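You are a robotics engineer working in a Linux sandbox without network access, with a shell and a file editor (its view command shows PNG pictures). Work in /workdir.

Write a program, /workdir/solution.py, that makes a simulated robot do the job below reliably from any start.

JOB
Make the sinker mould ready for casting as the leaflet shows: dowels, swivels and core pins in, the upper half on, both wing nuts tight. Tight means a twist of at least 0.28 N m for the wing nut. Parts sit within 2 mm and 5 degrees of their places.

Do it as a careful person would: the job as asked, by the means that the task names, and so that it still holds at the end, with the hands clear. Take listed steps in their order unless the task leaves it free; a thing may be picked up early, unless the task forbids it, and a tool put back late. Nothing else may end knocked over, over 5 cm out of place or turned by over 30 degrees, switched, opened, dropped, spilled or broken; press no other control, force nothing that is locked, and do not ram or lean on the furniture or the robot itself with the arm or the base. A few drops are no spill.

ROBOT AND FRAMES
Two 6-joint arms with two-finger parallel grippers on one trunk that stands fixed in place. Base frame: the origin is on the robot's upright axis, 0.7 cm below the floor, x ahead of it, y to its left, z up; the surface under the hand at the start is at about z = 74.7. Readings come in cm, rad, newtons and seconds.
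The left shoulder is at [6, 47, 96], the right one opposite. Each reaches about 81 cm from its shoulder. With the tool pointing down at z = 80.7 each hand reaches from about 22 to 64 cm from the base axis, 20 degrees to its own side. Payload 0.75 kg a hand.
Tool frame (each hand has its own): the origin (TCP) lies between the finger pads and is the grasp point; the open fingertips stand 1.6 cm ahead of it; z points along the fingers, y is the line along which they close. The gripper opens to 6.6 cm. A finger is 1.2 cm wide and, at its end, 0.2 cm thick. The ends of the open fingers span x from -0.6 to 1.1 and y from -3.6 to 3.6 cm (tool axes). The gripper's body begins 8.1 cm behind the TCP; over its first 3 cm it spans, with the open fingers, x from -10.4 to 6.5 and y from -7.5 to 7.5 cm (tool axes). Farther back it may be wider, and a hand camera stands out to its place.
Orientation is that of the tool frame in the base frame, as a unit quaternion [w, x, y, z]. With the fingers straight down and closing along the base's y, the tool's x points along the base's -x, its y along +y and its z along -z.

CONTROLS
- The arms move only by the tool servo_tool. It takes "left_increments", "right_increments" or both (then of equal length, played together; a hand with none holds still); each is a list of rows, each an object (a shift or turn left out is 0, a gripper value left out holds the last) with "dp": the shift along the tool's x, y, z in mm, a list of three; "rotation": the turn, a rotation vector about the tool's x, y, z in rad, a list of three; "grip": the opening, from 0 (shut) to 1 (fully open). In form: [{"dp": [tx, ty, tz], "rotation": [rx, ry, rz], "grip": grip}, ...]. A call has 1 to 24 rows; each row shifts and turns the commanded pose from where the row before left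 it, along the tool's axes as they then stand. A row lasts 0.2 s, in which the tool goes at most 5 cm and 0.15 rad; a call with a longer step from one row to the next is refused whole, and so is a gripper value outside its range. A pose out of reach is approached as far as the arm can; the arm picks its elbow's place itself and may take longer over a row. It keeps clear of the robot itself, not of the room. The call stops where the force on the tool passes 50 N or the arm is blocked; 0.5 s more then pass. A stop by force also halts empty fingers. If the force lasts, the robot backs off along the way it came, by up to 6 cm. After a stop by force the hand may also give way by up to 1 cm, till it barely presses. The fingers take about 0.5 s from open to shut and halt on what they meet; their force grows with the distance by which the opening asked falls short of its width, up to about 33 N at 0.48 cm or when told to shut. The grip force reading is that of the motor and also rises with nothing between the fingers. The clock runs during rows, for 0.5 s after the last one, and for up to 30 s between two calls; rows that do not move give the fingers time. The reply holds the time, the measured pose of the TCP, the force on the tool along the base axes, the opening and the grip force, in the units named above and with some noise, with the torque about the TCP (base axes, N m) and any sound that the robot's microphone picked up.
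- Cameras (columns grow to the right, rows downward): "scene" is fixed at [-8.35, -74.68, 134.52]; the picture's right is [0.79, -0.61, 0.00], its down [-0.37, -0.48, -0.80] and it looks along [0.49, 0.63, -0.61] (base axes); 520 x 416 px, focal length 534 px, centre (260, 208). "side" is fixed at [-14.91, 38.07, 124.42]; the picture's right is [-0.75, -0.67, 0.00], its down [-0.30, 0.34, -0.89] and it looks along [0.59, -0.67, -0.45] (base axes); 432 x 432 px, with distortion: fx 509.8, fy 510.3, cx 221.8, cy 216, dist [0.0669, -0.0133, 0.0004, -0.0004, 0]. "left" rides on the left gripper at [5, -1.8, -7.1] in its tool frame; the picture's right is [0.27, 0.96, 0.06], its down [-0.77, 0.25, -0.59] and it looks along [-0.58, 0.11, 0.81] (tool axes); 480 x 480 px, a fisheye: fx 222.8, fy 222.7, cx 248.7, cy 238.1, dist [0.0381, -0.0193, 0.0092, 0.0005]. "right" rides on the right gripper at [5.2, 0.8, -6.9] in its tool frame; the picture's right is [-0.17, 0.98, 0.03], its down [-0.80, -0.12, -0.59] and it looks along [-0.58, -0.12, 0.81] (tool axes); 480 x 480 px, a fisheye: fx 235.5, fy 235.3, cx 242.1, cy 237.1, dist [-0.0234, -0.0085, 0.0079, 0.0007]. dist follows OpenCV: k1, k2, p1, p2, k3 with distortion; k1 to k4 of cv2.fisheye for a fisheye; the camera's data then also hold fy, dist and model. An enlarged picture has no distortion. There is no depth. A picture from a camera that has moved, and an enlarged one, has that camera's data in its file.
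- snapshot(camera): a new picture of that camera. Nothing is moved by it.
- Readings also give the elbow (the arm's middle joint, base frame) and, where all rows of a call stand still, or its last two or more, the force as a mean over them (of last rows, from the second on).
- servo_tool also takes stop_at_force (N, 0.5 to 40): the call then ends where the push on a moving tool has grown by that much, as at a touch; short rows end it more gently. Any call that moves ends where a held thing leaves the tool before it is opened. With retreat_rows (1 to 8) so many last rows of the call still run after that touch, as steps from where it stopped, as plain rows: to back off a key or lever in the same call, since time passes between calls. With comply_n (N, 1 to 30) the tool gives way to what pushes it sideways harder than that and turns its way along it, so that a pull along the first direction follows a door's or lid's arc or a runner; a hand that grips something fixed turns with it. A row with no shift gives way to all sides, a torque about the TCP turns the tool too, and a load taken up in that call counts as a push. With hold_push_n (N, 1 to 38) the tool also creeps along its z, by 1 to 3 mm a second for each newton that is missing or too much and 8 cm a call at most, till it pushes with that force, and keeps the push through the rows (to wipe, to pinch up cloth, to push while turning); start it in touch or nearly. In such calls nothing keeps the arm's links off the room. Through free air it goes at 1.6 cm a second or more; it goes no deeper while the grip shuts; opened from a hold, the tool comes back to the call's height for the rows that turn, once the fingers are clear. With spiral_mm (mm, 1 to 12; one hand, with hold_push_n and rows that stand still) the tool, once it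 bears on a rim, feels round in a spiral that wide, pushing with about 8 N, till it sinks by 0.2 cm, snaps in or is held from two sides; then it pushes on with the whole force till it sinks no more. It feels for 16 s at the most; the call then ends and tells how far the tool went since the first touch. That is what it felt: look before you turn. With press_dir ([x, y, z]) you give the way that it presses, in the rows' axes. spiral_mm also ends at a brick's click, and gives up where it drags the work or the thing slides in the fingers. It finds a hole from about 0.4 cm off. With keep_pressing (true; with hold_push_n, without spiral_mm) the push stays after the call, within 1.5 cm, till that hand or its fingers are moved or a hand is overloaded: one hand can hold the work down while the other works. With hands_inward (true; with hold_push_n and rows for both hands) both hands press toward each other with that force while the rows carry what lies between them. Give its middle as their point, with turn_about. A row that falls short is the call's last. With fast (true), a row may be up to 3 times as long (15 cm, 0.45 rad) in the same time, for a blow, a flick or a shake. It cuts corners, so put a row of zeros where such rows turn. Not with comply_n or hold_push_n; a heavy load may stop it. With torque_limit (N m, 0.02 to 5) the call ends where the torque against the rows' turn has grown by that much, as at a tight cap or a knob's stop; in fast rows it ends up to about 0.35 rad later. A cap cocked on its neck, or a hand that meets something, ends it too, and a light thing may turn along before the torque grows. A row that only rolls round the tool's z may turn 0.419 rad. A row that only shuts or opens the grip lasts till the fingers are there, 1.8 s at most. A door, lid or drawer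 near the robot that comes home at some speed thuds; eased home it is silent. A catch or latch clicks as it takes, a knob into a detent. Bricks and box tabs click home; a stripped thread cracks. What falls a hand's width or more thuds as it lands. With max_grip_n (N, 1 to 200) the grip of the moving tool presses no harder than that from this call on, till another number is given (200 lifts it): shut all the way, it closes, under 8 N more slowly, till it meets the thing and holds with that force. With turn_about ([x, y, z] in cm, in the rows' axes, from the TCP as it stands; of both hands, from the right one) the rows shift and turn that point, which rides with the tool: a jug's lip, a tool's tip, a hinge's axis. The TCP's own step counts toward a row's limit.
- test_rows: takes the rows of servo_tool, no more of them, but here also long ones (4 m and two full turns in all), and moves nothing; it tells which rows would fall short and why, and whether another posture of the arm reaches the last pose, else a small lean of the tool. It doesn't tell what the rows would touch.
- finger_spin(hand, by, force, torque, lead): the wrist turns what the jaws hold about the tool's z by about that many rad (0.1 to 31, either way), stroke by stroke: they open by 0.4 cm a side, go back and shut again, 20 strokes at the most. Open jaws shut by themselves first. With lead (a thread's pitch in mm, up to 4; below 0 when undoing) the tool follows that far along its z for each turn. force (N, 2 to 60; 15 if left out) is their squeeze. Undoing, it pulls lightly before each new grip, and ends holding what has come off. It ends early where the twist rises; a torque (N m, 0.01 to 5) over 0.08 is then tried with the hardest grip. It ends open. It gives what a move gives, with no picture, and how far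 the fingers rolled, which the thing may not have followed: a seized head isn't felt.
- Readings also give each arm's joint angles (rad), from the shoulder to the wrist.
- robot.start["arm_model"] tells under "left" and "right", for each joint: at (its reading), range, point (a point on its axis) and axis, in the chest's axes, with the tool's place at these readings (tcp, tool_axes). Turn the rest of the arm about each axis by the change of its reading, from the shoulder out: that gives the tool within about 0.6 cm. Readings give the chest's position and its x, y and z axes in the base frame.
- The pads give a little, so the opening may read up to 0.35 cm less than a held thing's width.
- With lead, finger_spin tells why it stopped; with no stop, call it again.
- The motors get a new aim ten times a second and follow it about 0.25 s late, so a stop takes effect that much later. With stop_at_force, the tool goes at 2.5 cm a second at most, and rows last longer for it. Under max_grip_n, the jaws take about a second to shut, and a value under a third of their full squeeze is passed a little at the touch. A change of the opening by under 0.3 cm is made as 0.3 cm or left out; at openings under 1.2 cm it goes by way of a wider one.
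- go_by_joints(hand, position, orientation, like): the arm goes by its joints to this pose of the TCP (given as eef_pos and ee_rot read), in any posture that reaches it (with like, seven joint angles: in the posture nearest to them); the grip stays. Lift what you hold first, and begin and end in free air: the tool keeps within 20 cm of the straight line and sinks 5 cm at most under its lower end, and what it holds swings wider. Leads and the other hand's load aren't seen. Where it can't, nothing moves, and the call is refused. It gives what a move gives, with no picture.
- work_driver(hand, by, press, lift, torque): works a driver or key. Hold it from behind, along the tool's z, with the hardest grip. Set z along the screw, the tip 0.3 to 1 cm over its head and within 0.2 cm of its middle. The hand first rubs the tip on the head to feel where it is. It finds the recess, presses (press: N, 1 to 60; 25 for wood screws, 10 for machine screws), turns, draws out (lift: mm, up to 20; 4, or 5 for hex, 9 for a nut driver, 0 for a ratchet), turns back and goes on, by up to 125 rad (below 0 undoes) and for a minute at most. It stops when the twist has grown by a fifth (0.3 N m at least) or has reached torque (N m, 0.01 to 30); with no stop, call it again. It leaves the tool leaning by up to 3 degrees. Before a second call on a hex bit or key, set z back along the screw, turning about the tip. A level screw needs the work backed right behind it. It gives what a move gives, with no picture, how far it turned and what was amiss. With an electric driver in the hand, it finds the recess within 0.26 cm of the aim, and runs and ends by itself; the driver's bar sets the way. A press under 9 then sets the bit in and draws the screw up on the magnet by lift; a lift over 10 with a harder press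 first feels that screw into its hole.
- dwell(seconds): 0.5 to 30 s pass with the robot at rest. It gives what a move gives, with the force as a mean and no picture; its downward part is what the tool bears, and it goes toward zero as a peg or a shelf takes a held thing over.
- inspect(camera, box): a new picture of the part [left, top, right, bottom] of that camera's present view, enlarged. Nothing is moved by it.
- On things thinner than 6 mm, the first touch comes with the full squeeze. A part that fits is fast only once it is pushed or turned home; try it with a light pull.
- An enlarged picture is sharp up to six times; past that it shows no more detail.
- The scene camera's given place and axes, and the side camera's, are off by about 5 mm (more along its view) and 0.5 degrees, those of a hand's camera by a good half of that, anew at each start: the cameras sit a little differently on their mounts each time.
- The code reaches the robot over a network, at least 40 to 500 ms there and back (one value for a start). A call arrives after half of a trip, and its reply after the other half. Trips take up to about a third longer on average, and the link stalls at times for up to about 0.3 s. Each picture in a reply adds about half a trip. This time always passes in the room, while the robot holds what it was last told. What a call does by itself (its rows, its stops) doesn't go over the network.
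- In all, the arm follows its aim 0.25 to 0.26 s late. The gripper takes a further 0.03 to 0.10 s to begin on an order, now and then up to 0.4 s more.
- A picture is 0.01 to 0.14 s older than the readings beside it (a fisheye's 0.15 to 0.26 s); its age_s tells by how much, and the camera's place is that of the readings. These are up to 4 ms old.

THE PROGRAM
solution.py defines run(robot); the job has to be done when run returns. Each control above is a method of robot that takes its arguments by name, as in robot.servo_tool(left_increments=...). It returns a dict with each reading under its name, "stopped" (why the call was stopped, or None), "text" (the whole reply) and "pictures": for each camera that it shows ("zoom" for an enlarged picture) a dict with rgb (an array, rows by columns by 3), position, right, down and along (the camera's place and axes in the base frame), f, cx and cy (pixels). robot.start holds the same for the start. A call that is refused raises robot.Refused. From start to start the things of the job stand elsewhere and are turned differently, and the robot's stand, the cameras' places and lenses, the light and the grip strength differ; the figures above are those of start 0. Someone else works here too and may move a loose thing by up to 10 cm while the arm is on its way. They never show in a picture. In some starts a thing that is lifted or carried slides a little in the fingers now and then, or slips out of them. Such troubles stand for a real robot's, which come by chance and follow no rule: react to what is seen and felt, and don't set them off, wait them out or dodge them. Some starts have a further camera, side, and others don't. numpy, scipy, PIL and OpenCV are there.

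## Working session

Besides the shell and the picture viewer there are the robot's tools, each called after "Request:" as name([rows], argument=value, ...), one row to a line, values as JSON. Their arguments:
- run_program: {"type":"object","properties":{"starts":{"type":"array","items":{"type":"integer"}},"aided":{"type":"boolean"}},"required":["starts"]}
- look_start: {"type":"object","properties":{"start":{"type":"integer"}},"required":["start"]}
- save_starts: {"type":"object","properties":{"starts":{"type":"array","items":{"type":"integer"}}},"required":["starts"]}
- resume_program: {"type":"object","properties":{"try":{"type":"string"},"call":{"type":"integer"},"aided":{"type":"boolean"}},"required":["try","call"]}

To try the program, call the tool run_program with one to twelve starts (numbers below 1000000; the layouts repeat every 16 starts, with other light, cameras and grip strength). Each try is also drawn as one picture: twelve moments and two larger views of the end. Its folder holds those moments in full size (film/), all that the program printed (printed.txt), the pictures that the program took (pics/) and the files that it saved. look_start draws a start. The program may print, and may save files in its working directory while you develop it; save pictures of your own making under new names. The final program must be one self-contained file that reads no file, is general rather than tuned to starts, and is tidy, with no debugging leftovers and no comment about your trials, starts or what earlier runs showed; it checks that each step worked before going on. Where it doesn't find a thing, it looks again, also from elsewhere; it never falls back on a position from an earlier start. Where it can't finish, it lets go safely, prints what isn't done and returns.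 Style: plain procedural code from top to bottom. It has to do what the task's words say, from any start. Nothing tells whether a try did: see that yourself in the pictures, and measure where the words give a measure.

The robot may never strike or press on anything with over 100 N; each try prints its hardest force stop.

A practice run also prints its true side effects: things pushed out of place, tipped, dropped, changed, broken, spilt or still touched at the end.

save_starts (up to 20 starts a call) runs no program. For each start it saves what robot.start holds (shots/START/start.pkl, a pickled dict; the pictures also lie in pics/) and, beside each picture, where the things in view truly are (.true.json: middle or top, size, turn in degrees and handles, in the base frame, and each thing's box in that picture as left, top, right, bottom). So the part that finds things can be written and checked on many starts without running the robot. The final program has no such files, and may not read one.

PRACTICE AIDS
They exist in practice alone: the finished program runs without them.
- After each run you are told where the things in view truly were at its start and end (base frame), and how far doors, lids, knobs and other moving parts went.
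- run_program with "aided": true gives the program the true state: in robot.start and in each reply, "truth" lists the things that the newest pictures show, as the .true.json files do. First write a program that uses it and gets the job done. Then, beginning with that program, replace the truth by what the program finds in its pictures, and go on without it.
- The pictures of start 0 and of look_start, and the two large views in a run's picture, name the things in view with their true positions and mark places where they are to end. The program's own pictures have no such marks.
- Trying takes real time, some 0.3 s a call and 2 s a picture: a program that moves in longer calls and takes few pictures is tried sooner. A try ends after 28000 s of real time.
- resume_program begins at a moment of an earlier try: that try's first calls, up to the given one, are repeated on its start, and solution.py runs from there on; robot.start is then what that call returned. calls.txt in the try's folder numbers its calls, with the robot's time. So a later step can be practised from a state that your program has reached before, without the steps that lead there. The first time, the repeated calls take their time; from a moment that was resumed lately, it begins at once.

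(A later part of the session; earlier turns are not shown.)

```bash
cd /workdir && cat src/h_survey.py src/i_plan.py
```

```text
# ---------------------------------------------------------------- finding the parts

def floor(point):
    """The height of what a part lies on at this point."""
    x, y = abs(point[0]) / world.size, point[1] / world.size
    if x < 9.8 and abs(y) < 2.8:
        return LID * world.size * any(part.kind is world.lid and part.seat is not None for part in world.parts)
    return world.size * (PLATE if x < 11.6 and -5.8 < y < 3.2 else BENCH)


def ring(centre, radius):
    return arc(centre, radius, radius, 16)[:, :3]


def missing(kind):
    return len(kind.seats) - sum(part.kind is kind for part in world.parts)


def forget(part):
    world.parts = [other for other in world.parts if other is not part]


def hide_known(view, but=None):
    for pose in world.leaflet:
        cover(view, apply(pose, LEAFLET))
    for part in world.parts:
        for solid in part.kind.solids if part is not but else []:
            cover(view, apply(part.pose, solid))


def turned_in_place(pose, degrees):
    return np.array([nudged(pose, np.r_[0, 0, 0, UP * angle]) for angle in np.radians(degrees)])


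def has_colour(view, kind, pose):
    """Whether a part of a telling colour stands out by it from its surroundings."""
    if kind.colour is None:
        return True
    _, spots, normals, _ = trace(view, lambda eye: silhouette(eye, [kind.solids[0] / world.size], .2), pose)
    step = .22 * view.focal / norm(offset(view.pose, pose)[:3]) * normals
    inner, outer = np.log(sample(view.tones[0], np.array([spots + step, spots - step])))
    shown = in_view(view, spots)
    return ((inner - outer)[shown] @ kind.colour > .1).sum() > .65 * shown.sum()


def spot_part(view, kind, outline, pose, radius):
    upright = kind is world.dowel and abs(pose[2, 2]) > .7
    pose, share = spot(view, outline, turned_in_place(pose, [0] if upright else [0, -4, 4]), radius, kind.cell,
                       [1, 1, .01, .01, .01, .01 if upright else .2])
    return pose, share * (1 if has_colour(view, kind, pose) else .55)


def still_there(arm, part, outline, radius, needed):
    """Look at a part where it should lie, and note its exact pose."""
    pose, share = spot_part(look(arm, corners(part.kind, part.pose, radius)), part.kind, outline, part.pose, radius)
    print(' seen', part.kind.name, pose[:3, 3], offset(part.pose, pose), round(share, 2))  #DEV
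    if share > needed:
        part.pose = pose
    return share > needed


def likely_poses(view, kind, centre, on_top):
    """Where a picture seems to show a part of this kind, the likeliest first."""
    ticks, matches = [0] if kind is world.lid else [-6, -2, 2, 6], []
    for place in centre + grid(ticks, ticks, [0]):
        place[2] = floor(place) if on_top else min(floor(place), PLATE * world.size)
        if kind is world.lid or (abs(edge_field(*top_view(view, place, 20, .2))) > .45).sum() > 8:
            for score, pose in search(view, kind.outline, frame(place) @ kind.rests, 9.6 / len(ticks), kind.cell)[:3]:
                level = floor(pose[:3, 3]) if on_top else min(floor(pose[:3, 3]), PLATE * world.size)
                pose[:3, 3] = cast(view, pose[:3, 3], pose[2, 3] + level - place[2])
                matches.append((score * (1 if has_colour(view, kind, pose) else .55), pose))
    return [pose for score, pose in sorted(matches, key=lambda match: -match[0])[:12] if score > .27]


def close_in(point, distance, slanted):
    """Bring the nearest hand camera that can see this point over it.  Gives its arm."""
    return next((arm for arm in arms_for(point) if go_look(arm, point, distance, slanted)), None)


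def scan(view, centre, on_top):
    """Find the missing parts within 8 cm of this point; on top of the mould too, if asked.  What seems to be one is
    looked at again from nearer by."""
    if not on_top:
        cover(view, MOULD_CORNERS[4:] * world.size)
    for kind in (world.lid, world.pin, world.nut, world.swivel, world.dowel):
        hide_known(view)
        checked, large = [], kind is world.lid
        for guess in likely_poses(view, kind, centre, on_top) if missing(kind) else []:
            pose, share = spot_part(view, kind, kind.outline, guess, .5)
            if missing(kind) and share > .55 and all(norm(offset(pose, other)) > .6 for other in checked):
                checked.append(pose)
                part = SimpleNamespace(kind=kind, pose=pose, seat=None)
                print('candidate', kind.name, round(share, 2))  #DEV
                arm = close_in(pose[:3, 3], 28 if large else 20, .35)
                if arm and still_there(arm, part, kind.outline, .8, .8 if large else .56):
                    world.parts.append(part)
                    hide_known(view)


def survey(near, on_top):
    """Look over the bench, from this point outward, until no part is missing; a second time from the side."""
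    centres = grid(np.arange(-80, 81, 16), np.arange(-48, 49, 16), [0]) + [*near[:2], BENCH * world.size]
    centres = [centre for centre in centres if abs(centre[0]) < 48 and -36 < centre[1] < 18]
    for slanted in (0, .5):
        for centre in sorted(centres, key=lambda centre: norm(centre - near)):
            if not any(missing(kind) for kind in world.kinds):
                return
            arm = close_in(centre, 28, slanted)
            if arm:
                scan(look(arm, ring(centre, 14)), centre, on_top)


def bare_bench():
    """A map, in cells of 0.25 cm, of how far each place in front of the mould is from anything but bare bench."""
    bare = np.zeros((481, 481), bool)
    places = grid(np.arange(-240, 241), np.arange(-240, 241)).reshape(481, 481, 2) * .25
    for centre in grid([-14, 4, 22], [-15], [BENCH * world.size]):
        image, valid = top_view(look(close_in(centre, 30, 0), ring(centre, 16)), centre * UP, 240, .25)
        hue = image / image.mean(2, keepdims=True)
        bench = np.median(hue[valid & (abs(places - [4, -15]) < [18, 8]).all(2)], axis=0)
        bare |= (valid & (norm(places - centre[:2], axis=2) < 17) & (abs(edge_field(image, valid)) < .7)
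                 & (abs(hue - bench).max(2) < .07))
    return cv2.distanceTransform(bare.astype(np.uint8), cv2.DIST_L2, 3) * .25


# ---------------------------------------------------------------- choosing arm, grip and way

def obstacles(arm, but, bench=True):
    """Boxes round the bench, the lower half and all parts but one."""
    fixed = [([-11.6, -5.8, -9], [11.6, 3.2, PLATE]), ([-9.8, -2.8, -9], [9.8, 2.8, 0])]
    fixed += [([-99, -99, -9], [99, 99, BENCH])] * bench
    for end in (-1, 1):
        fixed += [([2.9 * end - .49, -5.4, -9], [2.9 * end + .49, -3.8, -.74]),
                  ([8.5 * end - .38, -.38, -9], [8.5 * end + .38, .38, STUD_TOP])]
    return (walls(arm) + [box(np.eye(4), *np.multiply(ends, world.size)) for ends in fixed]
            + [box(part.pose, solid.min(0), solid.max(0)) for part in world.parts if part is not but
               for solid in part.kind.solids])


def effort(arm, part, poses, openings):
    """How awkward each tool pose at this part is; infinite where it is out of reach or the hand does not fit."""
    costs, good = np.full(len(poses), np.inf), (poses[:, 2, 2] < -.4) & (abs(poses[:, 2, 1]) < part.kind.lean)
    if good.any():
        good[good] = np.minimum(leeway(solve(arm, poses[good])), leeway(solve(arm, raised(poses[good], 4)))) > 0
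    if good.any():
        poses, boxes = poses[good], obstacles(arm, part)
        joints, body = solve(arm, raised(poses, 2)), distances(swept(poses, BODY), boxes).min(1)
        fingers = np.hstack([swept(poses @ frame(np.outer(np.minimum(openings[good], JAW), [0, side / 2, 0])),
                                   finger(0, side, (0, .5, 1, 1.5, 2.1, 2.8, 3.6, 4.5, 6), 3)) for side in (-1, 1)])
        near = [other for other in boxes if distances(poses[0, :3, 3], [other]) < 7]
        costs[good] = (4 * np.maximum(1.05 - joints[:, 2], 0) ** 2 + 40 * np.maximum(joints[:, 1] - 1.03, 0) ** 2
                       + .3 * np.maximum(abs(joints[:, 5]) - 2.3, 0)
                       + sum(1.5 * (norm(poses - failed, axis=(1, 2)) < .8) for failed in world.failed)
                       + 2 * np.maximum(.6 - distances(fingers + .7 * UP, near).min(1), 0) ** 2 + np.maximum(1 - body, 0)
                       + np.where(np.minimum(distances(fingers, near).min(1), body - .2) > -.04, 0, np.inf))
    return costs


def stations(arm, part, poses, holds, openings, twist=0.):
    """For each hold, the effort and the tool pose of the easiest way to have the part at one of these poses, with
    room to turn it on by `twist`."""
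    tools, costs = None, 0
    for angle in sorted({twist, 0}, key=abs, reverse=True):
        tools = (np.array(poses)[:, None] @ spin(2, angle) @ part.kind.turns).reshape(-1, 1, 4, 4) @ holds
        costs = np.maximum(costs, effort(arm, part, tools.reshape(-1, 4, 4), np.tile(openings, len(tools))))
    costs = costs.reshape(tools.shape[:2])
    return costs.min(0), tools[costs.argmin(0), np.arange(len(holds))]


def seat_stations(arm, part, seat, holds, widths):
    if part.kind is world.nut:
        return stations(arm, part, seat @ headings(180, 15), holds, widths + .5, -FIRST_TURN)
    return stations(arm, part, [raised(seat, part.kind.drop)], holds, widths + .5)


def footprint(kind):
    points = np.vstack(kind.solids)
    return grid(*np.linspace(points.min(0), points.max(0), 15).T[:2], [0])


def draw_in(arm, part, pose):
    """The upper half is too heavy to lift far from the shoulder.  Gives the effort of first drawing it nearer over
    the bench, and the best direction for that."""
    away = outward(arm, pose[:3, 3])
    excess = norm(away) - 54 / world.size
    if part.kind is not world.lid or excess < -4:
        return 0., -unit(away)
    options = []
    for angle in np.radians([0, -20, 20, -40, 40, -55, 55]):
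        way, length = apply(spin(2, angle), -unit(away)), (excess + 4) / np.cos(angle)
        points = apply(pose, footprint(part.kind) + .3 * UP) + np.linspace(.2, 1, 5)[:, None, None] * length * way
        room = distances(points, obstacles(arm, part, bench=False)).min()
        options.append((.15 * length + min(length / 4, 1) * (np.clip(1.2 - room, 0, 1.2) + 3 * (room < 0)), way))
    return min(options, key=lambda option: option[0])


def free_poses(part):
    """Poses on bare spots of the bench, where a part can be put down to be taken anew."""
    kind, room, poses = part.kind, bare_bench(), []
    spots = grid(np.arange(-12, 13, 2), np.arange(-12, 13, 2), [0])
    taken = [box(np.eye(4), [-12.5, -7, -9], [12.5, 99, 9]), *obstacles(world.arms[0], part, bench=False)]
    for wanted in apply(world.base, [[30, 0, 0], [31, 11, 0], [31, -11, 0], [36, 22, 0], [36, -22, 0]]):
        for heading in headings(1 if kind is world.dowel else 360, 30):
            options = frame(spots + [*wanted[:2], BENCH * world.size]) @ heading @ kind.rests[0]
            points = swept(options, footprint(kind))
            cells = np.clip(points * 4 + 240.5, 0, 480).astype(int)
            clear = np.minimum(room[cells[..., 0], cells[..., 1]], distances(points, taken)).min(1)
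            best = np.argmax(8 * np.minimum(clear, 2.8) - norm(spots, axis=1))
            if clear[best] > 1.4:
                poses.append(options[best])
    return poses


def taking(part, pose):
    """Efforts and tool poses, by arm and grip, for having a part that lies at this pose, and the efforts of lifting it."""
    costs, tools = map(np.array, zip(*(stations(arm, part, [pose], part.kind.grips, part.kind.openings) for arm in world.arms)))
    return costs, tools, costs + part.kind.costs + [[draw_in(arm, part, pose)[0]] for arm in world.arms]


def seating(part, seat):
    """Efforts and tool poses, by arm and grip, for having a part at its seat."""
    return map(np.array, zip(*(seat_stations(arm, part, seat, part.kind.grips, part.kind.widths) for arm in world.arms)))


def plan(part, seat, aside=False):
    """The first leg of the easiest way to the seat, which may lead over bare spots where the part is taken anew."""
    kind = part.kind
    _, starts, lifting = taking(part, part.pose)
    ahead, ends = (column[None] for column in seating(part, seat))
    if lifting.min() < np.inf and (aside or (lifting + ahead).min() > lifting.min() + RELAY):
        putting, tools, again = map(np.array, zip(*(taking(part, pose) for pose in free_poses(part) or [part.pose])))
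        final, ends = ahead, np.r_[ends, tools]
        for _ in range(2):
            ahead = np.r_[final, putting + RELAY + (again + ahead.min(0)).min((1, 2))[:, None, None]]
        ahead[0] += np.inf if aside else 0
    totals = lifting + ahead
    if totals.min() == np.inf:
        raise Trouble(f'no hand can bring the {kind.name} to its place')
    end, side, grip = np.unravel_index(totals.argmin(), totals.shape)
    print('PLAN', kind.name, world.arms[side].hand, totals.min().round(2), 'final' if end == 0 else 'relay', kind.widths[grip].round(2), solve(world.arms[side], starts[side, grip]).round(2), solve(world.arms[side], ends[end, side, grip]).round(2), ends[end, side, grip][:2, 3].round(1))  #DEV
    return SimpleNamespace(arm=world.arms[side], hold=kind.grips[grip], width=kind.widths[grip], opening=kind.openings[grip],
                           start=starts[side, grip], end=ends[end, side, grip], final=end == 0)


def pair_up(kind):
    """The loose part and the empty seat to do next, such that the others are left easy too."""
    parts = [part for part in world.parts if part.kind is kind and part.seat is None]
    seats = [seat for seat in kind.seats if not any(part.seat is seat for part in world.parts)]
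    at_seats = [next(seating(parts[0], seat)) for seat in seats]
    costs = np.minimum([[(lifting + cost).min() for cost in at_seats]
                        for lifting in (taking(part, part.pose)[2] for part in parts)], 4)
    row, column = min(zip(*linear_sum_assignment(costs)), key=lambda pair: costs[pair])
    return parts[row], seats[column]
```

```bash
cd /workdir && cat src/j_hands.py src/k_put.py src/l_main.py
```

```text
# ---------------------------------------------------------------- taking a part and carrying it

def backed(tool, distance):
    """The tool pose drawn back upward, in the plane of its pads."""
    return frame(unit(UP - tool[:3, 1] * tool[2, 1]) * distance) @ tool


def lift(arm, height):
    goal = backed(tool_now(arm), height)
    for _ in range(3):
        if tool_now(arm)[2, 3] < goal[2, 3] - .3 * height:
            glide(arm, goal, rest=1)


def heave(arm, way):
    """Raise the upper half.  The stretched arm can hold and lower it but not lift it, so it is drawn nearer until it
    comes up, and is then taken so high that the rest of the way is downhill for the shoulder."""
    start = tool_now(arm)[2, 3]
    arm.tare = -5 * world.size ** 3
    for attempt in range(14):
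        arm.lead = np.array([0, -.024, -.008, 0, 0, 0])
        glide(arm, frame(.8 * UP + 1.5 * min(attempt, 1) * way) @ tool_now(arm), rest=1, may_stall=True)
        print('  heave', tool_now(arm)[2, 3] - start, arm.aim - joints_now(arm))  #DEV
        if tool_now(arm)[2, 3] > start + (1.3 if attempt else .7):
            away = outward(arm, tool_now(arm)[:3, 3])
            high = frame(-np.clip(norm(away) / 2 - 20, 0, 4) * unit(away)) @ tool_now(arm)
            high[2, 3] = start + 10
            glide(arm, high, rest=1, may_stall=True)
            if tool_now(arm)[2, 3] > start + 7:
                return
    raise Trouble('the upper half does not come up')


def pick(part, leg):
    arm, kind, relation = leg.arm, part.kind, inv(part.pose) @ leg.start
    make_way(arm)
    arm.opening = JAW
    travel(arm, solve(arm, backed(leg.start, 5)), 1)
    there = still_there(arm, part, kind.detail, 1.5, .45)
    if there:
        glide(arm, backed(part.pose @ relation, 2.4), rest=1)
        there = still_there(arm, part, kind.detail, .6, .35)
    if not there:
        forget(part)
        raise Trouble(f'the {kind.name} is not where it was')
    tool = part.pose @ relation
    set_jaws(arm, leg.opening)
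    settle(arm, backed(tool, 2.2), .15, .5, .03, .03, tries=6)
    glide(arm, backed(tool, .1), 1)
    settle(arm, tool, .09, .08, tries=8)
    error = inv(tool) @ tool_now(arm)
    if norm(error[:3, 3]) < .5:
        set_jaws(arm, 0)
    print(' gripped', gap_now(arm), round(leg.width, 2), error[:3, 3], offset(tool, tool_now(arm)))  #DEV
    if arm.opening or not max(.05, leg.width - .4) < gap_now(arm) < leg.width + .3:
        world.failed.append(leg.start)
        raise Trouble(f'the fingers missed the {kind.name}')
    arm.held, arm.focus = part, inv(leg.hold @ frame(error[:3, 3] * [1, 0, 1], rotvec(error) * [0, 1, 0]))
    if kind is world.lid:
        heave(arm, draw_in(arm, part, part.pose)[1])
    else:
        lift(arm, 4)
    check_hold(arm)


def held_pose(arm):
    return tool_now(arm) @ arm.focus


def check_hold(arm):
    """Look how the part sits in the fingers; it may have slid down in them or turned."""
    kind, tool = arm.held.kind, tool_now(arm)
    if gap_now(arm) < .05:
        raise Trouble(f'the {kind.name} has slipped out')
    view = look(arm, corners(kind, held_pose(arm), .6))
    changes = grid([0, .2, .4, .6, .8, -.2], [0, -.25, .25], [0, -.15, .15, -.3, .3])
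    doubts = (changes != 0) @ [.06, .1, .1] + abs(changes) @ [.1, 0, .2]
    best = 0., arm.focus
    for index in np.argsort(doubts):
        if best[0] < .94 - doubts[index]:
            down, aside, tilt = changes[index] * [1, 1, .2 if kind is world.lid else 1]
            guess = raised(tool @ nudged(arm.focus, np.array([aside, 0, 0, 0, tilt, 0])), -down)
            pose, share = fit([view], kind.detail, guess, [.08, .04, .06, .05, .08, .05], (12, 8, 5, 3, 3), tool)
            if not index: share0 = share  #DEV
            best = max(best, (share - doubts[index], inv(tool) @ pose), key=lambda option: option[0])
    print(' held', offset(arm.focus, best[1]), round(share0, 2), round(best[0], 2), gap_now(arm), 'w', offset(held_pose(arm), tool @ best[1])[:3], tru(arm.held, tool @ best[1], view))  #DEV
    if best[0] < .3:
        raise Trouble(f'the {kind.name} sits badly in the fingers')
    arm.focus = best[1]


def mould_here(arm):
    """Where the mould shows from the arm's present posture."""
    view = look(arm, MOULD_CORNERS[4:] * world.size)
    for solid in arm.held.kind.solids if arm.held else []:
        cover(view, apply(held_pose(arm), solid))
    pose, share = fit([view], closed_outline if floor(UP) else mould_outline, np.eye(4), [.15, .15, .1, .005, .005, .005],
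                      (8, 5, 3, 2, 2))
    print(' mould', offset(np.eye(4), pose), round(share, 2))  #DEV
    return pose if share > .6 else np.eye(4)


def carry(arm, pose, pace=1.5):
    glide(arm, pose @ inv(arm.focus), pace)


def let_go(arm, wider):
    arm.held.pose, arm.held, arm.tare = held_pose(arm), None, 0.
    set_jaws(arm, gap_now(arm) + wider)
    lift(arm, 3.5)


def set_down(arm, pose):
    """Put the held part on the bench."""
    part = arm.held
    travel(arm, solve(arm, raised(pose, 3) @ inv(arm.focus)), 1)
    check_hold(arm)
    carry(arm, raised(pose, .6))
    carry(arm, raised(pose, -.05), .3)
    settle(arm, raised(pose, -.03), .5, .08, .04, .1, arm.focus, 5)
    let_go(arm, 1.2)
    part.pose = frame(offset(pose, part.pose)[:3] * [1, 1, 0]) @ pose


# ---------------------------------------------------------------- putting each kind of part in its place

def leaning(arm, point, tip, bend):
    """A pose for `tip` at this point, with the tool leaning outward just enough to leave the elbow bent."""
    away = outward(arm, point)
    for tilt in np.radians(np.arange(4, 50, 2)):
        pose = frame(point) @ spin(2, np.arctan2(away[1], away[0])) @ spin(1, np.pi - tilt)
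        if solve(arm, raised(pose, 2) @ inv(tip))[2] > bend and solve(arm, pose @ inv(tip))[1] < 1.85 - bend:
            break
    return pose


def at_height(goal, pose):
    return raised(goal, pose[2, 3] - goal[2, 3])


def feel_in(arm, goal, focus, force):
    """Lower `focus` into the mouth of a hole or onto a stud, feeling round for it if need be."""
    glide(arm, raised(goal, .6) @ inv(focus))
    settle(arm, raised(goal, .3), .07, .2, .02, .1, focus)
    glide(arm, raised(goal, -.2) @ inv(focus), .4)
    rim = max(goal[2, 3], (tool_now(arm) @ focus)[2, 3] - .1)
    for radius in (0, .2, .3, .45, .35):
        if radius:
            angles = np.linspace(0, 2 * np.pi, 25)
            petals = radius * np.sin(2 * angles) * np.exp(1j * (angles + 8 * radius))
            rub(arm, frame(np.c_[petals.real, petals.imag, 0 * angles - .15]) @ at_height(goal, tool_now(arm) @ focus), 2.5, focus)
        if press(arm, at_height(goal, tool_now(arm) @ focus), force, focus)[2, 3] < rim - .22:
            return
    raise Trouble(f'the {arm.held.kind.name} does not go in')


def push_down(arm, top):
    """Push a dowel down with the shut fingertips, unless they slide off it."""
    tip = frame([.5, 0, TIP])
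    aim = leaning(arm, top, tip, .82)
    arm.opening = 0
    travel(arm, solve(arm, raised(aim, 1.5) @ inv(tip)))
    glide(arm, raised(aim, .6) @ inv(tip))
    settle(arm, raised(aim, .5), .09, .25, .03, .1, tip)
    glide(arm, raised(aim, -.1) @ inv(tip), .4)
    force = 8
    for _ in range(9):
        now = press(arm, raised(at_height(aim, tool_now(arm) @ tip), -.05), force, tip)
        if bearing(arm) > 39 or norm(offset(now, aim)[:2]) > .5 or not 1.1 < now[2, 3] < top[2] + .6:
            break
        force = min(force + np.clip(.6 * (42 - bearing(arm)), 2, 12), 46)
    ease(arm)
    lift(arm, 3)


def side_view(arm, points, slanted):
    """A picture of these points, taken along the mould and placed by the mould itself."""
    any(go_look(arm, points.mean(0), distance, slanted, True) for distance in (19, 25, 32))
    view = look(arm, points)
    view.pose = inv(mould_here(arm)) @ view.pose
    world.robot.note(view=view.n, pose=view.pose, size=world.size, hand=arm.hand, by='side')  #DEV
    return view


def dowel_height(arm, hole):
    """Look how high a dowel stands in its hole; None if there is none."""
    view = side_view(arm, grid([-1, 1], [-1, 1], [0, 3]) + hole, .7)
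    pose, share = max((fit([view], dowel_top_outline, frame(hole + UP * height), [.01, .05, .3, .01, .01, .01], (8, 5, 3, 3))
                       for height in np.arange(0, 1.4, .15)), key=lambda found: found[1])
    print(' top', apply(pose, UP * 1.5 * world.size) - hole, round(share, 2), (pose[2, 3] / world.size + 1.5).round(2), tru(SimpleNamespace(kind=world.dowel), pose, view))  #DEV
    return pose[2, 3] + 1.5 * world.size if share > .45 else None


def put_dowel(arm, goal, seat):
    """Start a dowel in its hole with the fingers round it, and push it home from above."""
    part, end = arm.held, arm.focus @ frame(-UP * 1.5 * world.size * np.sign(goal[2, 2]))
    feel_in(arm, goal, end, 10)
    for force in (15, 20):
        if (tool_now(arm) @ end)[2, 3] > -.9:
            press(arm, at_height(goal, tool_now(arm) @ end), force, end)
    ease(arm)
    let_go(arm, 1)
    for attempt in range(6):
        height = dowel_height(arm, seat[:3, 3])
        if height is None:
            break
        if attempt and height < DOWEL_TOP * world.size + .09 + .03 * attempt:
            return
        push_down(arm, goal[:3, 3] + UP * height)
    forget(part)
    raise Trouble('the dowel is not home')


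def lay_in(arm, goal, seat):
    """Lay a swivel or a core pin into its groove, as deep as the fingers may go."""
    part = arm.held
    aim = frame([0, -.06, 0]) @ goal if part.kind is world.pin else goal
    tips = apply(aim @ inv(arm.focus), hand(gap_now(arm) + .2, (0, .5, 1), 3))
    drop = next((height for height in np.arange(0, .5, .04) if distances(tips + UP * height, obstacles(arm, part)).min() > .03), .5)
    carry(arm, raised(aim, 1.1))
    settle(arm, raised(aim, .85), .07, .15, .02, .012, arm.focus)
    carry(arm, raised(aim, .6 * drop), .4)
    settle(arm, raised(aim, .05 + drop), .07, .1, .03, .02, arm.focus, 8)
    print(' release', offset(goal, held_pose(arm)), drop)  #DEV
    let_go(arm, .7)
    if not sits(arm, part, seat):
        raise Trouble(f'the {part.kind.name} does not sit in its groove')


def sits(arm, part, seat):
    """Look whether a swivel or a core pin sits in its groove.  One that is not to be seen near it is forgotten."""
    kind = part.kind
    view = side_view(arm, corners(kind, seat, 1.2), .5)
    rolls = spin(1, np.array([0, -.3, .3] if kind is world.swivel else [0]))
    guesses = (turned_in_place(seat, np.arange(-20, 21, 4))[:, None] @ rolls).reshape(-1, 4, 4)
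    part.pose, share = spot(view, kind.detail, guesses, 1.2, .06, [.3, .3, .01, .01, .3 if kind is world.swivel else .01, .1], 5)
    error = offset(seat, part.pose)
    print(' sits', kind.name, error, round(share, 2), tru(part, part.pose, view))  #DEV
    if share < .45 or not has_colour(view, kind, part.pose):
        forget(part)
        return False
    aside = abs(corners(kind, part.pose) - corners(kind, seat))[:, 0].max()
    return aside < .22 and abs(error[1]) < .15 and abs(error[4]) < .5


def put_lid(arm, goal, seat):
    """Lower the upper half over studs and dowels.  Where it comes to rest on them, rub it to and fro until it drops."""
    part, top = arm.held, STUD_TOP * world.size
    arm.tare += bearing(arm)
    carry(arm, raised(goal, top + .8))
    check_hold(arm)
    settle(arm, raised(goal, top + .3), .07, .25, .008, .005, arm.focus, 8)
    rubs = 0
    for _ in range(30):
        height = held_pose(arm)[2, 3]
        carry(arm, raised(goal, height - .5), .3)
        print('  down', offset(goal, held_pose(arm)), F(arm))  #DEV
        if bearing(arm) > 3.5 and held_pose(arm)[2, 3] > height - .25:
            height = held_pose(arm)[2, 3]
            if height < .25:
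                break
            stroke = apply(spin(2, np.pi / 2 * rubs + np.pi / 4 * (rubs // 2)), [.3 + .02 * rubs, 0, 0])
            rub(arm, frame(np.outer([1, -1, 1, -1, 0], stroke)) @ raised(goal, height), 3, arm.focus)
            check_hold(arm)
            rubs += 1
    ease(arm)
    let_go(arm, 1.5)
    close_in(UP, 26, .6)
    part.pose, share = fit([look(arms_for(UP)[0], corners(world.lid, seat, 1))], lid_outline, part.pose, [.1, .1, .3, .05, .05, .02])
    print(' lid', offset(seat, part.pose), round(share, 2))  #DEV
    if share < .6 or part.pose[2, 3] > .2:
        raise Trouble('the upper half is not down')


def put_nut(arm, goal, seat):
    part = arm.held
    feel_in(arm, goal, arm.focus, 7)
    turn = at_height(goal, held_pose(arm)) @ spin(2, -np.linspace(0, 2 * FIRST_TURN, 17))
    reachable = np.minimum.accumulate(effort(arm, part, raised(turn, .4) @ inv(arm.focus), np.full(17, gap_now(arm) + .6)) < 2)
    rub(arm, turn[:max(8, reachable.sum())], 2, arm.focus, 1)
    ease(arm)
    let_go(arm, 1)
    tighten(part, goal[:3, 3])


def see_nut(arm, part, stud):
    """Look how a wing nut stands on its stud."""
    place = [*stud[:2], part.pose[2, 3]]
    view = look(arm, grid([-2.2, 2.2], [-2.2, 2.2], [-.5, 2.3]) + place)
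    pose, share = spot(view, nut_outline, frame(place) @ headings(180, 6), .4, .08, [.06, .06, .3, .01, .01, .2])
    print(' nut', pose[:3, 3] - [*stud[:2], 0], round(np.degrees(yaw_of(pose))), round(share, 2))  #DEV
    if share > .45:
        part.pose = frame([*stud[:2], max((pose[2, 3] + place[2]) / 2, LID * world.size)], UP * yaw_of(pose))
    return share > .45


def twist_now(arm, stud):
    """The torque with which the hand turns about this stud, clockwise from above."""
    force, moment = (arm.base[:3, :3] @ world.reply[arm.hand + name] for name in ('_wrist_force', '_moment'))
    return (moment + np.cross(tool_now(arm)[:3, 3] - stud, force) / 100)[2]


def tighten(part, stud):
    """Run a wing nut down, half a turn a stroke, with the jaws loosely astride its wings, so that the tool may lean."""
    arm, hub = arms_for(stud)[0], frame([0, 0, TIP - .4])
    aim = leaning(arm, stud + UP, hub, .65)

    def posture(height):
        joints = solve(arm, raised(aim, part.pose[2, 3] + 1.1 * world.size + height - aim[2, 3]) @ inv(hub))
        return np.r_[joints[:5], joints_now(arm)[5]]

    make_way(arm)
    arm.opening = 2.15 * world.size
    travel(arm, posture(2.6), 1)
    for _ in range(30):
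        if not see_nut(arm, part, stud):
            roll(arm, -np.sign(joints_now(arm)[5]))
            if not see_nut(arm, part, stud):
                forget(part)
                raise Trouble('the wing nut is not on its stud')
        wing, angle = tool_now(arm)[:3, :3].T @ part.pose[:3, 0], joints_now(arm)[5]
        start = (angle + arm.sign * np.arctan2(wing[1], wing[0]) + 2.9) % np.pi - 2.9
        roll(arm, start - angle)
        follow(arm, np.array([posture(1.3), posture(0)]), 1)
        settle(arm, tool_at(arm, posture(0)) @ hub, .25, .22, .05, .2, hub, 5)
        resists = roll(arm, 2.9 - start, torque_limit=.2) or twist_now(arm, stud) > .2
        print('  rolled', round(start, 2), joints_now(arm)[5], offset(tool_at(arm, posture(0)) @ hub, tool_now(arm) @ hub)[:3], F(arm), gap_now(arm))  #DEV
        while resists and twist_now(arm, stud) < TIGHT and arm.aim[5] < 2.85:
            roll(arm, .15, .05)
            print('  twist', joints_now(arm)[5], offset(tool_at(arm, posture(0)) @ hub, tool_now(arm) @ hub)[:3], F(arm), round(twist_now(arm, stud), 2), gap_now(arm))  #DEV
        tight = twist_now(arm, stud) >= TIGHT
        if roll(arm, -.7):
            roll(arm, -.2)
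        follow(arm, np.array([posture(1.3), posture(2.6)]), 1.5, 1)
        if tight and part.pose[2, 3] < LID * world.size + .25:
            return
        part.pose[2, 3] -= .06
    raise Trouble('the wing nut does not come tight')


# ---------------------------------------------------------------- the job

def recover():
    """After a mishap: take off any push, put back what is still held and get the hands clear."""
    for arm in world.arms:
        part, arm.held = arm.held, None
        if part or tool_now(arm)[2, 3] < 8:
            ease(arm)
            if part and gap_now(arm) > .05:
                lift(arm, 3)
                arm.held = part
                try:
                    set_down(arm, part.pose)
                except Trouble:
                    arm.held = None
            elif part:
                world.last_seen = tool_now(arm)[:3, 3]
                forget(part)
            arm.tare = 0.
            set_jaws(arm, gap_now(arm) + 1)
            lift(arm, 4)


def bring(part, seat, aside=False):
    """Take a part to its seat, or one leg of the way there."""
    kind, leg = part.kind, plan(part, seat, aside)
    arm, world.last_seen = leg.arm, part.pose[:3, 3]
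    pick(part, leg)
    goal = leg.end @ inv(leg.hold)
    if not leg.final:
        set_down(arm, goal)
        return
    goal, world.last_seen = raised(goal, -kind.drop), seat[:3, 3]
    put, height = {'dowel': (put_dowel, 4), 'upper half': (put_lid, 6), 'wing nut': (put_nut, 2.5)}.get(kind.name, (lay_in, 3))
    travel(arm, solve(arm, raised(goal, height) @ inv(arm.focus)), 1)
    check_hold(arm)
    put(arm, goal if kind is world.lid else mould_here(arm) @ goal, seat)
    part.seat, part.pose = seat, part.pose if kind is world.nut else seat


def hemmed_in(kind):
    """A part for a later step that would be hard to take once this kind is in place."""
    loose = [part for part in world.parts if part.seat is None and part.kind is not kind and norm(part.pose[:2, 3]) < 25]
    now = [taking(part, part.pose)[2].min() for part in loose]
    real = world.parts
    world.parts = [part for part in real if part.kind is not kind] + [SimpleNamespace(kind=kind, pose=seat) for seat in kind.seats]
    later = [taking(part, part.pose)[2].min() for part in loose]
    world.parts = real
    return next((part for part, before, after in zip(loose, now, later) if after > before + 2), None)


def fill(kind):
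    """Put all parts of one kind in place."""
    for _ in range(8 + 4 * len(kind.seats)):
        if sum(part.kind is kind and part.seat is not None for part in world.parts) == len(kind.seats):
            return
        checkpoint(kind.name[:3])  #DEV
        try:
            if missing(kind):
                survey(world.last_seen, True)
            if not any(part.kind is kind and part.seat is None for part in world.parts):
                break
            hemmed = hemmed_in(kind)
            if hemmed:
                bring(hemmed, hemmed.kind.seats[0], aside=True)
            else:
                bring(*pair_up(kind))
        except Trouble as trouble:
            print('TROUBLE', trouble)  #DEV
            recover()
    raise Trouble(f'not every {kind.name} is in place')


def prepare():
    find_mould()
    for arm in sorted(world.arms, key=lambda arm: norm(tool_now(arm)[:3, 3])):
        calibrate(arm)
    make_kinds()
    find_leaflet()
    world.last_seen = np.array([6., -6, 0])
    checkpoint('cal')  #DEV
    survey(world.last_seen, False)


def run(robot):
    begin(robot)
    try:
        prepare()
        for kind in world.kinds:
            fill(kind)
        print('The mould is ready for casting.')
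    except Trouble as trouble:
        print('Not done:', trouble)
    for arm in world.arms:
        arm.opening = JAW
        park(arm)
```

```bash
cd /workdir && cat devrun.py x0.py build.sh ed.py lg.sh show.py
```

```text
# ---- development wrapper
import sys as _sys; _sys.path.insert(0,'/workdir')
import dev as _dev, pickle as _pk, time as _time
np.set_printoptions(precision=3,suppress=True,linewidth=200)
cv2.setNumThreads(1)
_look=look
def look(arm,points,margin=0.):
    v=_look(arm,points,margin); v.n=world.robot.n; t=world.robot.last.get('truth'); v.truth=t.get('things') if isinstance(t,dict) else t
    world.robot.note(view=v.n,pose=v.pose,size=world.size,hand=arm.hand,tool=tool_now(arm),gap=gap_now(arm),base=arm.base,by=_sys._getframe(1).f_code.co_name,tag=getattr(world,'tag',None))
    return v
def state():
    d={k:v for k,v in world.__dict__.items() if k not in ('robot','reply','kinds','dowel','swivel','pin','lid','nut','parts')}
    d['saved']=[dict(p.__dict__,kind=p.kind.name,seat=None if p.seat is None else [s is p.seat for s in p.kind.seats].index(True)) for p in world.parts]
    d['arms']=[SimpleNamespace(**dict(a.__dict__,held=None if a.held is None else [p is a.held for p in world.parts].index(True))) for a in world.arms]
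    d['n0']=world.robot.n+getattr(world,"n0",0); d['mark']=world.reply['time_s'],world.reply['left_eef_pos'],world.reply['right_eef_pos']
    return d
def checkpoint(name):
    _pk.dump(state(),open(f'ck_{world.robot.n+getattr(world,"n0",0)}_{name}.pkl','wb'))
def true_frame():
    A,B=[inv(a.base) for a in world.arms]
    return frame((A[:3,3]+B[:3,3])/2,UP*np.mean([yaw_of(inv(a.base)) for a in world.arms]))
def truth0():
    import lib0,json,glob
    i=world.layout if hasattr(world,"layout") else lib0.which(world.robot); seen={}
    for f in glob.glob(f'/workdir/shots/{i}/pics/*.true.json'):
        for t in json.load(open(f))['things']: seen[t['name'],tuple(t['centre'])]=t
    W=true_frame(); W[2,3]=min(t['foot_top_z'][0] for t in seen.values())+2.8*world.size
    return [(t['name'],inv(W)@frame(t['centre'],UP*np.radians(t['yaw']))) for t in seen.values()]
_print=print
def print(*a):
    if str(a[0]).startswith(('The mould','Not done')): _print(*a)
    _print(f'[{world.robot.n+getattr(world,"n0",0)}]' if hasattr(world,'robot') else '',*a,file=open('out.txt','a'))
def restore(robot,run=None):
    import glob
    best=[]
    for f in glob.glob('/workdir/runs/%s*/ck_*.pkl'%(run or '')):
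        d=_pk.load(open(f,'rb'))
        if 'mark' in d: best.append((abs(np.subtract(d['mark'][1:],[robot.start['left_eef_pos'],robot.start['right_eef_pos']])).max()+.02*abs(d['mark'][0]-robot.start['time_s']),f,d))
    e,f,d=min(best,key=lambda b:b[0]); assert e<.6,(e,f)
    world.__dict__.update(d,robot=robot,reply=robot.start); world.layout=int(f.split('_start')[1].split('/')[0])%16; print('restored',f,round(e,2))
    make_kinds(); world.parts=[SimpleNamespace(**dict(p,kind=[k for k in world.kinds if k.name==p['kind']][0])) for p in d['saved']]
    for p in world.parts: p.seat=None if p.seat is None else p.kind.seats[p.seat]
    for a in world.arms: a.held=None if a.held is None else world.parts[a.held]
_fit=fit
def fit(views,outline,*a,**k):
    r=_fit(views,outline,*a,**k)
    if _sys._getframe(1).f_code.co_name not in ('spot','<listcomp>'): world.robot.note(fit=views[-1].n,outline=outline.__name__,pose=r[0],share=r[1])
    return r
_spot=spot
def spot(view,outline,*a,**k):
    r=_spot(view,outline,*a,**k); world.robot.note(fit=view.n,outline=outline.__name__,pose=r[0],share=r[1]); return r
def F(arm): return np.r_[world.reply[arm.hand+'_wrist_force'],world.reply[arm.hand+'_moment']]
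def tau(arm):
    J=jacobian(arm,np.eye(4)); J[:3]/=100; R=arm.base[:3,:3]; f=F(arm); return J.T@np.r_[R@f[:3],R@f[3:]]
def rep(arm,t):
    T=tool_now(arm); print(t,'r %.1f z %.2f'%(norm((T[:3,3]-apply(arm.base,arm.shoulder))[:2]),T[2,3]),joints_now(arm),'aim-q',((arm.aim-joints_now(arm))*1000).round(),'tau',tau(arm).round(2),F(arm)[:3],gap_now(arm))
def tru(part,pose,view):
    t=getattr(view,'truth',None)
    if not t: return ''
    key={'upper half':'upper mould'}.get(part.kind.name,part.kind.name+(' pin' if part.kind.name=='dowel' else ''))
    p=apply(true_frame(),pose[:3,3]); c=[x for x in t if key in x['name']]
    if not c: return ''
    x=min(c,key=lambda x:norm(np.subtract(x['centre'],p))); return 'T',x['centre'],x['yaw'],x.get('tilt')
#!/bin/bash
cd /workdir; cat src/*.py devrun.py $1 devtail.py > solution.py; cat src/*.py > sol.py; python3 -c "import ast;ast.parse(open('solution.py').read())"
import glob
def sub(old,new,cnt=1):
    hits=[p for p in glob.glob('/workdir/src/*.py') if old in open(p).read()]
    assert len(hits)==1 and open(hits[0]).read().count(old)==cnt,(hits,old)
    s=open(hits[0]).read(); open(hits[0],'w').write(s.replace(old,new))
def fn(name,new):
    """replace a whole top-level function"""
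    import re
    for p in glob.glob('/workdir/src/*.py'):
        s=open(p).read(); m=re.search(r'^def %s\(.*?(?=\n\n\n|\Z)'%name,s,re.S|re.M)
        if m:
            open(p,'w').write(s[:m.start()]+(new.strip('\n')+s[m.end():] if new.strip() else s[m.end():].lstrip('\n'))); return
    assert 0,name
#!/bin/bash
# lg.sh 032/0 lo hi [exclude-regex]
awk -v lo=$2 -v hi=$3 '{n=substr($1,2)+0; if($1!~/^\[/)n=p; p=n; if(n>=lo&&n<=hi)print}' /workdir/runs/${1/\//_start}/out.txt | grep -Ev "${4:-XXXX}" | sed -E 's/ +/ /g; s/\[ /[/g; s/ \]/]/g; s/([ \[-])0\./\1./g; s/(\.[0-9]{2})[0-9]{3,}/\1/g' | cut -c1-170
"""show.py run sel cols size [callers] : montage of looks with fitted outlines; sel = lo-hi or a,b,c ; several 'run:sel' joined by +"""
from dv import *
def pics(run,sel,only=None):
    run=glob.glob('runs/'+run)[0]
    L=dev.load(run); fits={}
    for e in L:
        if e[1]=='note' and 'fit' in e[2]: fits.setdefault(e[2]['fit'],[]).append(e[2])
    ims=[]; first=open(run+"/out.txt").readline(); n0=int(first[1:first.index("]")]) if "restored" in first else 0
    ok=lambda n:any(int(s.split('-')[0])<=n<=int(s.split('-')[-1]) for s in sel.split(','))
    for x in views(run):
        if x.by!='side_view' and ok(x.n+n0) and (not only or x.by in only):
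            v=V(x); f=sorted(fits.get(x.n,[]),key=lambda f:-f['share'])[:2 if x.by=='scan' else 1]
            ims.append(draw(v,[(getattr(sol,g['outline']),g['pose']) for g in f if g['share']>0],text=f"{run.split('start')[1]}:{x.n+n0} {x.hand[0]} {x.by} "+' '.join('%.2f'%g['share'] for g in f)))
    return ims
if __name__=='__main__':
    a=sys.argv; ims=sum((pics(s.split(':')[0].replace('/','_start'),s.split(':')[1],a[4:]) for s in a[1].split('+')),[])
    print(len(ims)); mont(ims[:30],'tmp/a.png',int(a[2]),int(a[3]))
```

```bash
cd /workdir && for s in 0 1 9; do echo "== $s"; grep -n "PLAN\|TROUBLE" runs/033_start$s/out.txt | cut -c1-110 | head -30; done; ls runs/033_start9/*.pkl
```

```text
== 0
68:[132] PLAN dowel right 0.0 final 0.73 [ 1.01  0.76  1.36 -0.01  1.03  2.1 ] [ 0.59  0.72  1.38 -0.01  1.05 
95:[172] PLAN dowel right 0.16 final 0.73 [-0.07  0.5   1.93  0.45  0.78  1.2 ] [0.67 0.94 0.99 0.31 1.1  1.9 
158:[259] PLAN swivel right 0.0 final 0.82 [ 0.51  0.62  1.7   0.    0.83 -2.23] [ 0.73  0.79  1.28 -0.01  1.0
182:[290] PLAN swivel right 0.01 final 0.82 [ 0.97  0.71  1.52 -0.    0.93  0.41] [ 0.81  0.92  1.02 -0.01  1.
206:[320] PLAN swivel right 0.1 final 0.82 [ 1.02  1.01  0.94 -0.15  1.04  0.7 ] [ 0.72  0.6   1.66 -0.22  0.7
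232:[351] PLAN core pin right 0.0 final 1.32 [ 0.47  0.46  2.03 -0.    0.66  0.58] [ 0.8   0.81  1.25 -0.01  1
254:[378] PLAN core pin right 0.0 final 1.32 [ 0.1   0.29  2.37 -0.    0.49 -1.31] [ 0.77  0.73  1.41 -0.1   1
275:[413] PLAN upper half left 1.33 relay 5.26 [ 0.92  0.78  1.37 -0.16  0.95  1.3 ] [ 1.21  0.98  0.99  0.   
286:[427] TROUBLE stopped in row 18 (left hand): the held thing left the tool; the commanded pose is now the m
289:[435] PLAN upper half right 0.0 final 5.26 [ 1.11  0.7   1.53 -0.01  0.92 -0.63] [ 0.72  0.82  1.19 -0.01 
314:[467] PLAN wing nut right 0.0 final 1.55 [ 0.19  0.36  2.25 -0.01  0.56  0.6 ] [ 0.6   0.61  1.49 -0.01  1
370:[566] PLAN wing nut right 0.06 final 1.55 [ 0.98  0.56  1.84 -0.3   0.63  1.1 ] [ 0.78  0.86  1.03  0.1   
372:[568] TROUBLE the wing nut is not where it was
== 1
86:[173] PLAN dowel left 0.0 final 0.76 [ 0.73  0.31  2.23  0.03  0.6  -0.81] [ 0.69  0.77  1.28  0.04  1.09 -
113:[213] TROUBLE the dowel is not home
201:[411] PLAN dowel right 0.14 final 0.76 [ 0.88  0.71  1.5  -0.29  1.19  2.29] [ 0.89  0.95  0.96 -0.14  0.9
225:[443] TROUBLE the dowel is not home
264:[531] TROUBLE no hand can bring the dowel to its place
265:[531] TROUBLE no hand can bring the dowel to its place
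266:[531] TROUBLE no hand can bring the dowel to its place
267:[531] TROUBLE no hand can bring the dowel to its place
268:[531] TROUBLE no hand can bring the dowel to its place
269:[531] TROUBLE no hand can bring the dowel to its place
270:[531] TROUBLE no hand can bring the dowel to its place
271:[531] TROUBLE no hand can bring the dowel to its place
272:[531] TROUBLE no hand can bring the dowel to its place
273:[531] TROUBLE no hand can bring the dowel to its place
274:[531] TROUBLE no hand can bring the dowel to its place
275:[531] TROUBLE no hand can bring the dowel to its place
276:[531] TROUBLE no hand can bring the dowel to its place
277:[531] TROUBLE no hand can bring the dowel to its place
== 9
72:[142] PLAN dowel left 0.0 final 0.75 [ 0.59  0.85  1.24  0.05  1.05 -0.74] [0.7  0.59 1.67 0.05 0.87 0.15] 
111:[196] TROUBLE the dowel is not home
152:[342] PLAN dowel left 0.1 final 0.75 [1.13 0.96 1.03 0.01 0.83 0.09] [ 0.77  0.48  1.94 -0.28  0.46  0.76]
188:[387] TROUBLE the dowel does not go in
202:[424] PLAN dowel left 0.1 final 0.75 [1.13 0.96 1.02 0.02 0.84 0.08] [ 0.77  0.48  1.94 -0.28  0.46  0.76]
204:[427] TROUBLE the dowel is not where it was
211:[439] PLAN dowel left 1.37 final 0.75 [1.07 0.84 1.42 0.44 0.38 2.51] [ 0.51  1.07  1.11  1.18  1.29 -2.15
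243:[486] TROUBLE the dowel is not home
280:[582] PLAN dowel left 0.04 final 0.75 [ 0.87  0.89  1.05  0.1   1.1  -0.48] [0.71 0.54 1.77 0.02 0.71 0.18
282:[584] TROUBLE the dowel is not where it was
307:[669] PLAN dowel left 0.04 final 0.75 [ 0.86  0.89  1.05  0.1   1.1  -0.48] [0.71 0.54 1.77 0.02 0.71 0.18
310:[673] TROUBLE the dowel is not where it was
339:[765] PLAN dowel left 0.04 final 0.75 [ 0.86  0.89  1.05  0.1   1.09 -0.48] [0.71 0.54 1.77 0.02 0.71 0.18
341:[767] TROUBLE the dowel is not where it was
427:[967] PLAN dowel left 1.35 final 0.75 [1.07 0.84 1.42 0.44 0.39 2.51] [ 0.51  1.07  1.11  1.18  1.29 -2.15
429:[970] TROUBLE the dowel is not where it was
runs/033_start9/ck_142_dow.pkl
runs/033_start9/ck_196_dow.pkl
runs/033_start9/ck_394_dow.pkl
runs/033_start9/ck_430_dow.pkl
runs/033_start9/ck_486_dow.pkl
runs/033_start9/ck_584_dow.pkl
runs/033_start9/ck_63_cal.pkl
runs/033_start9/ck_676_dow.pkl
runs/033_start9/ck_767_dow.pkl
runs/033_start9/ck_973_dow.pkl
runs/033_start9/log.pkl
```

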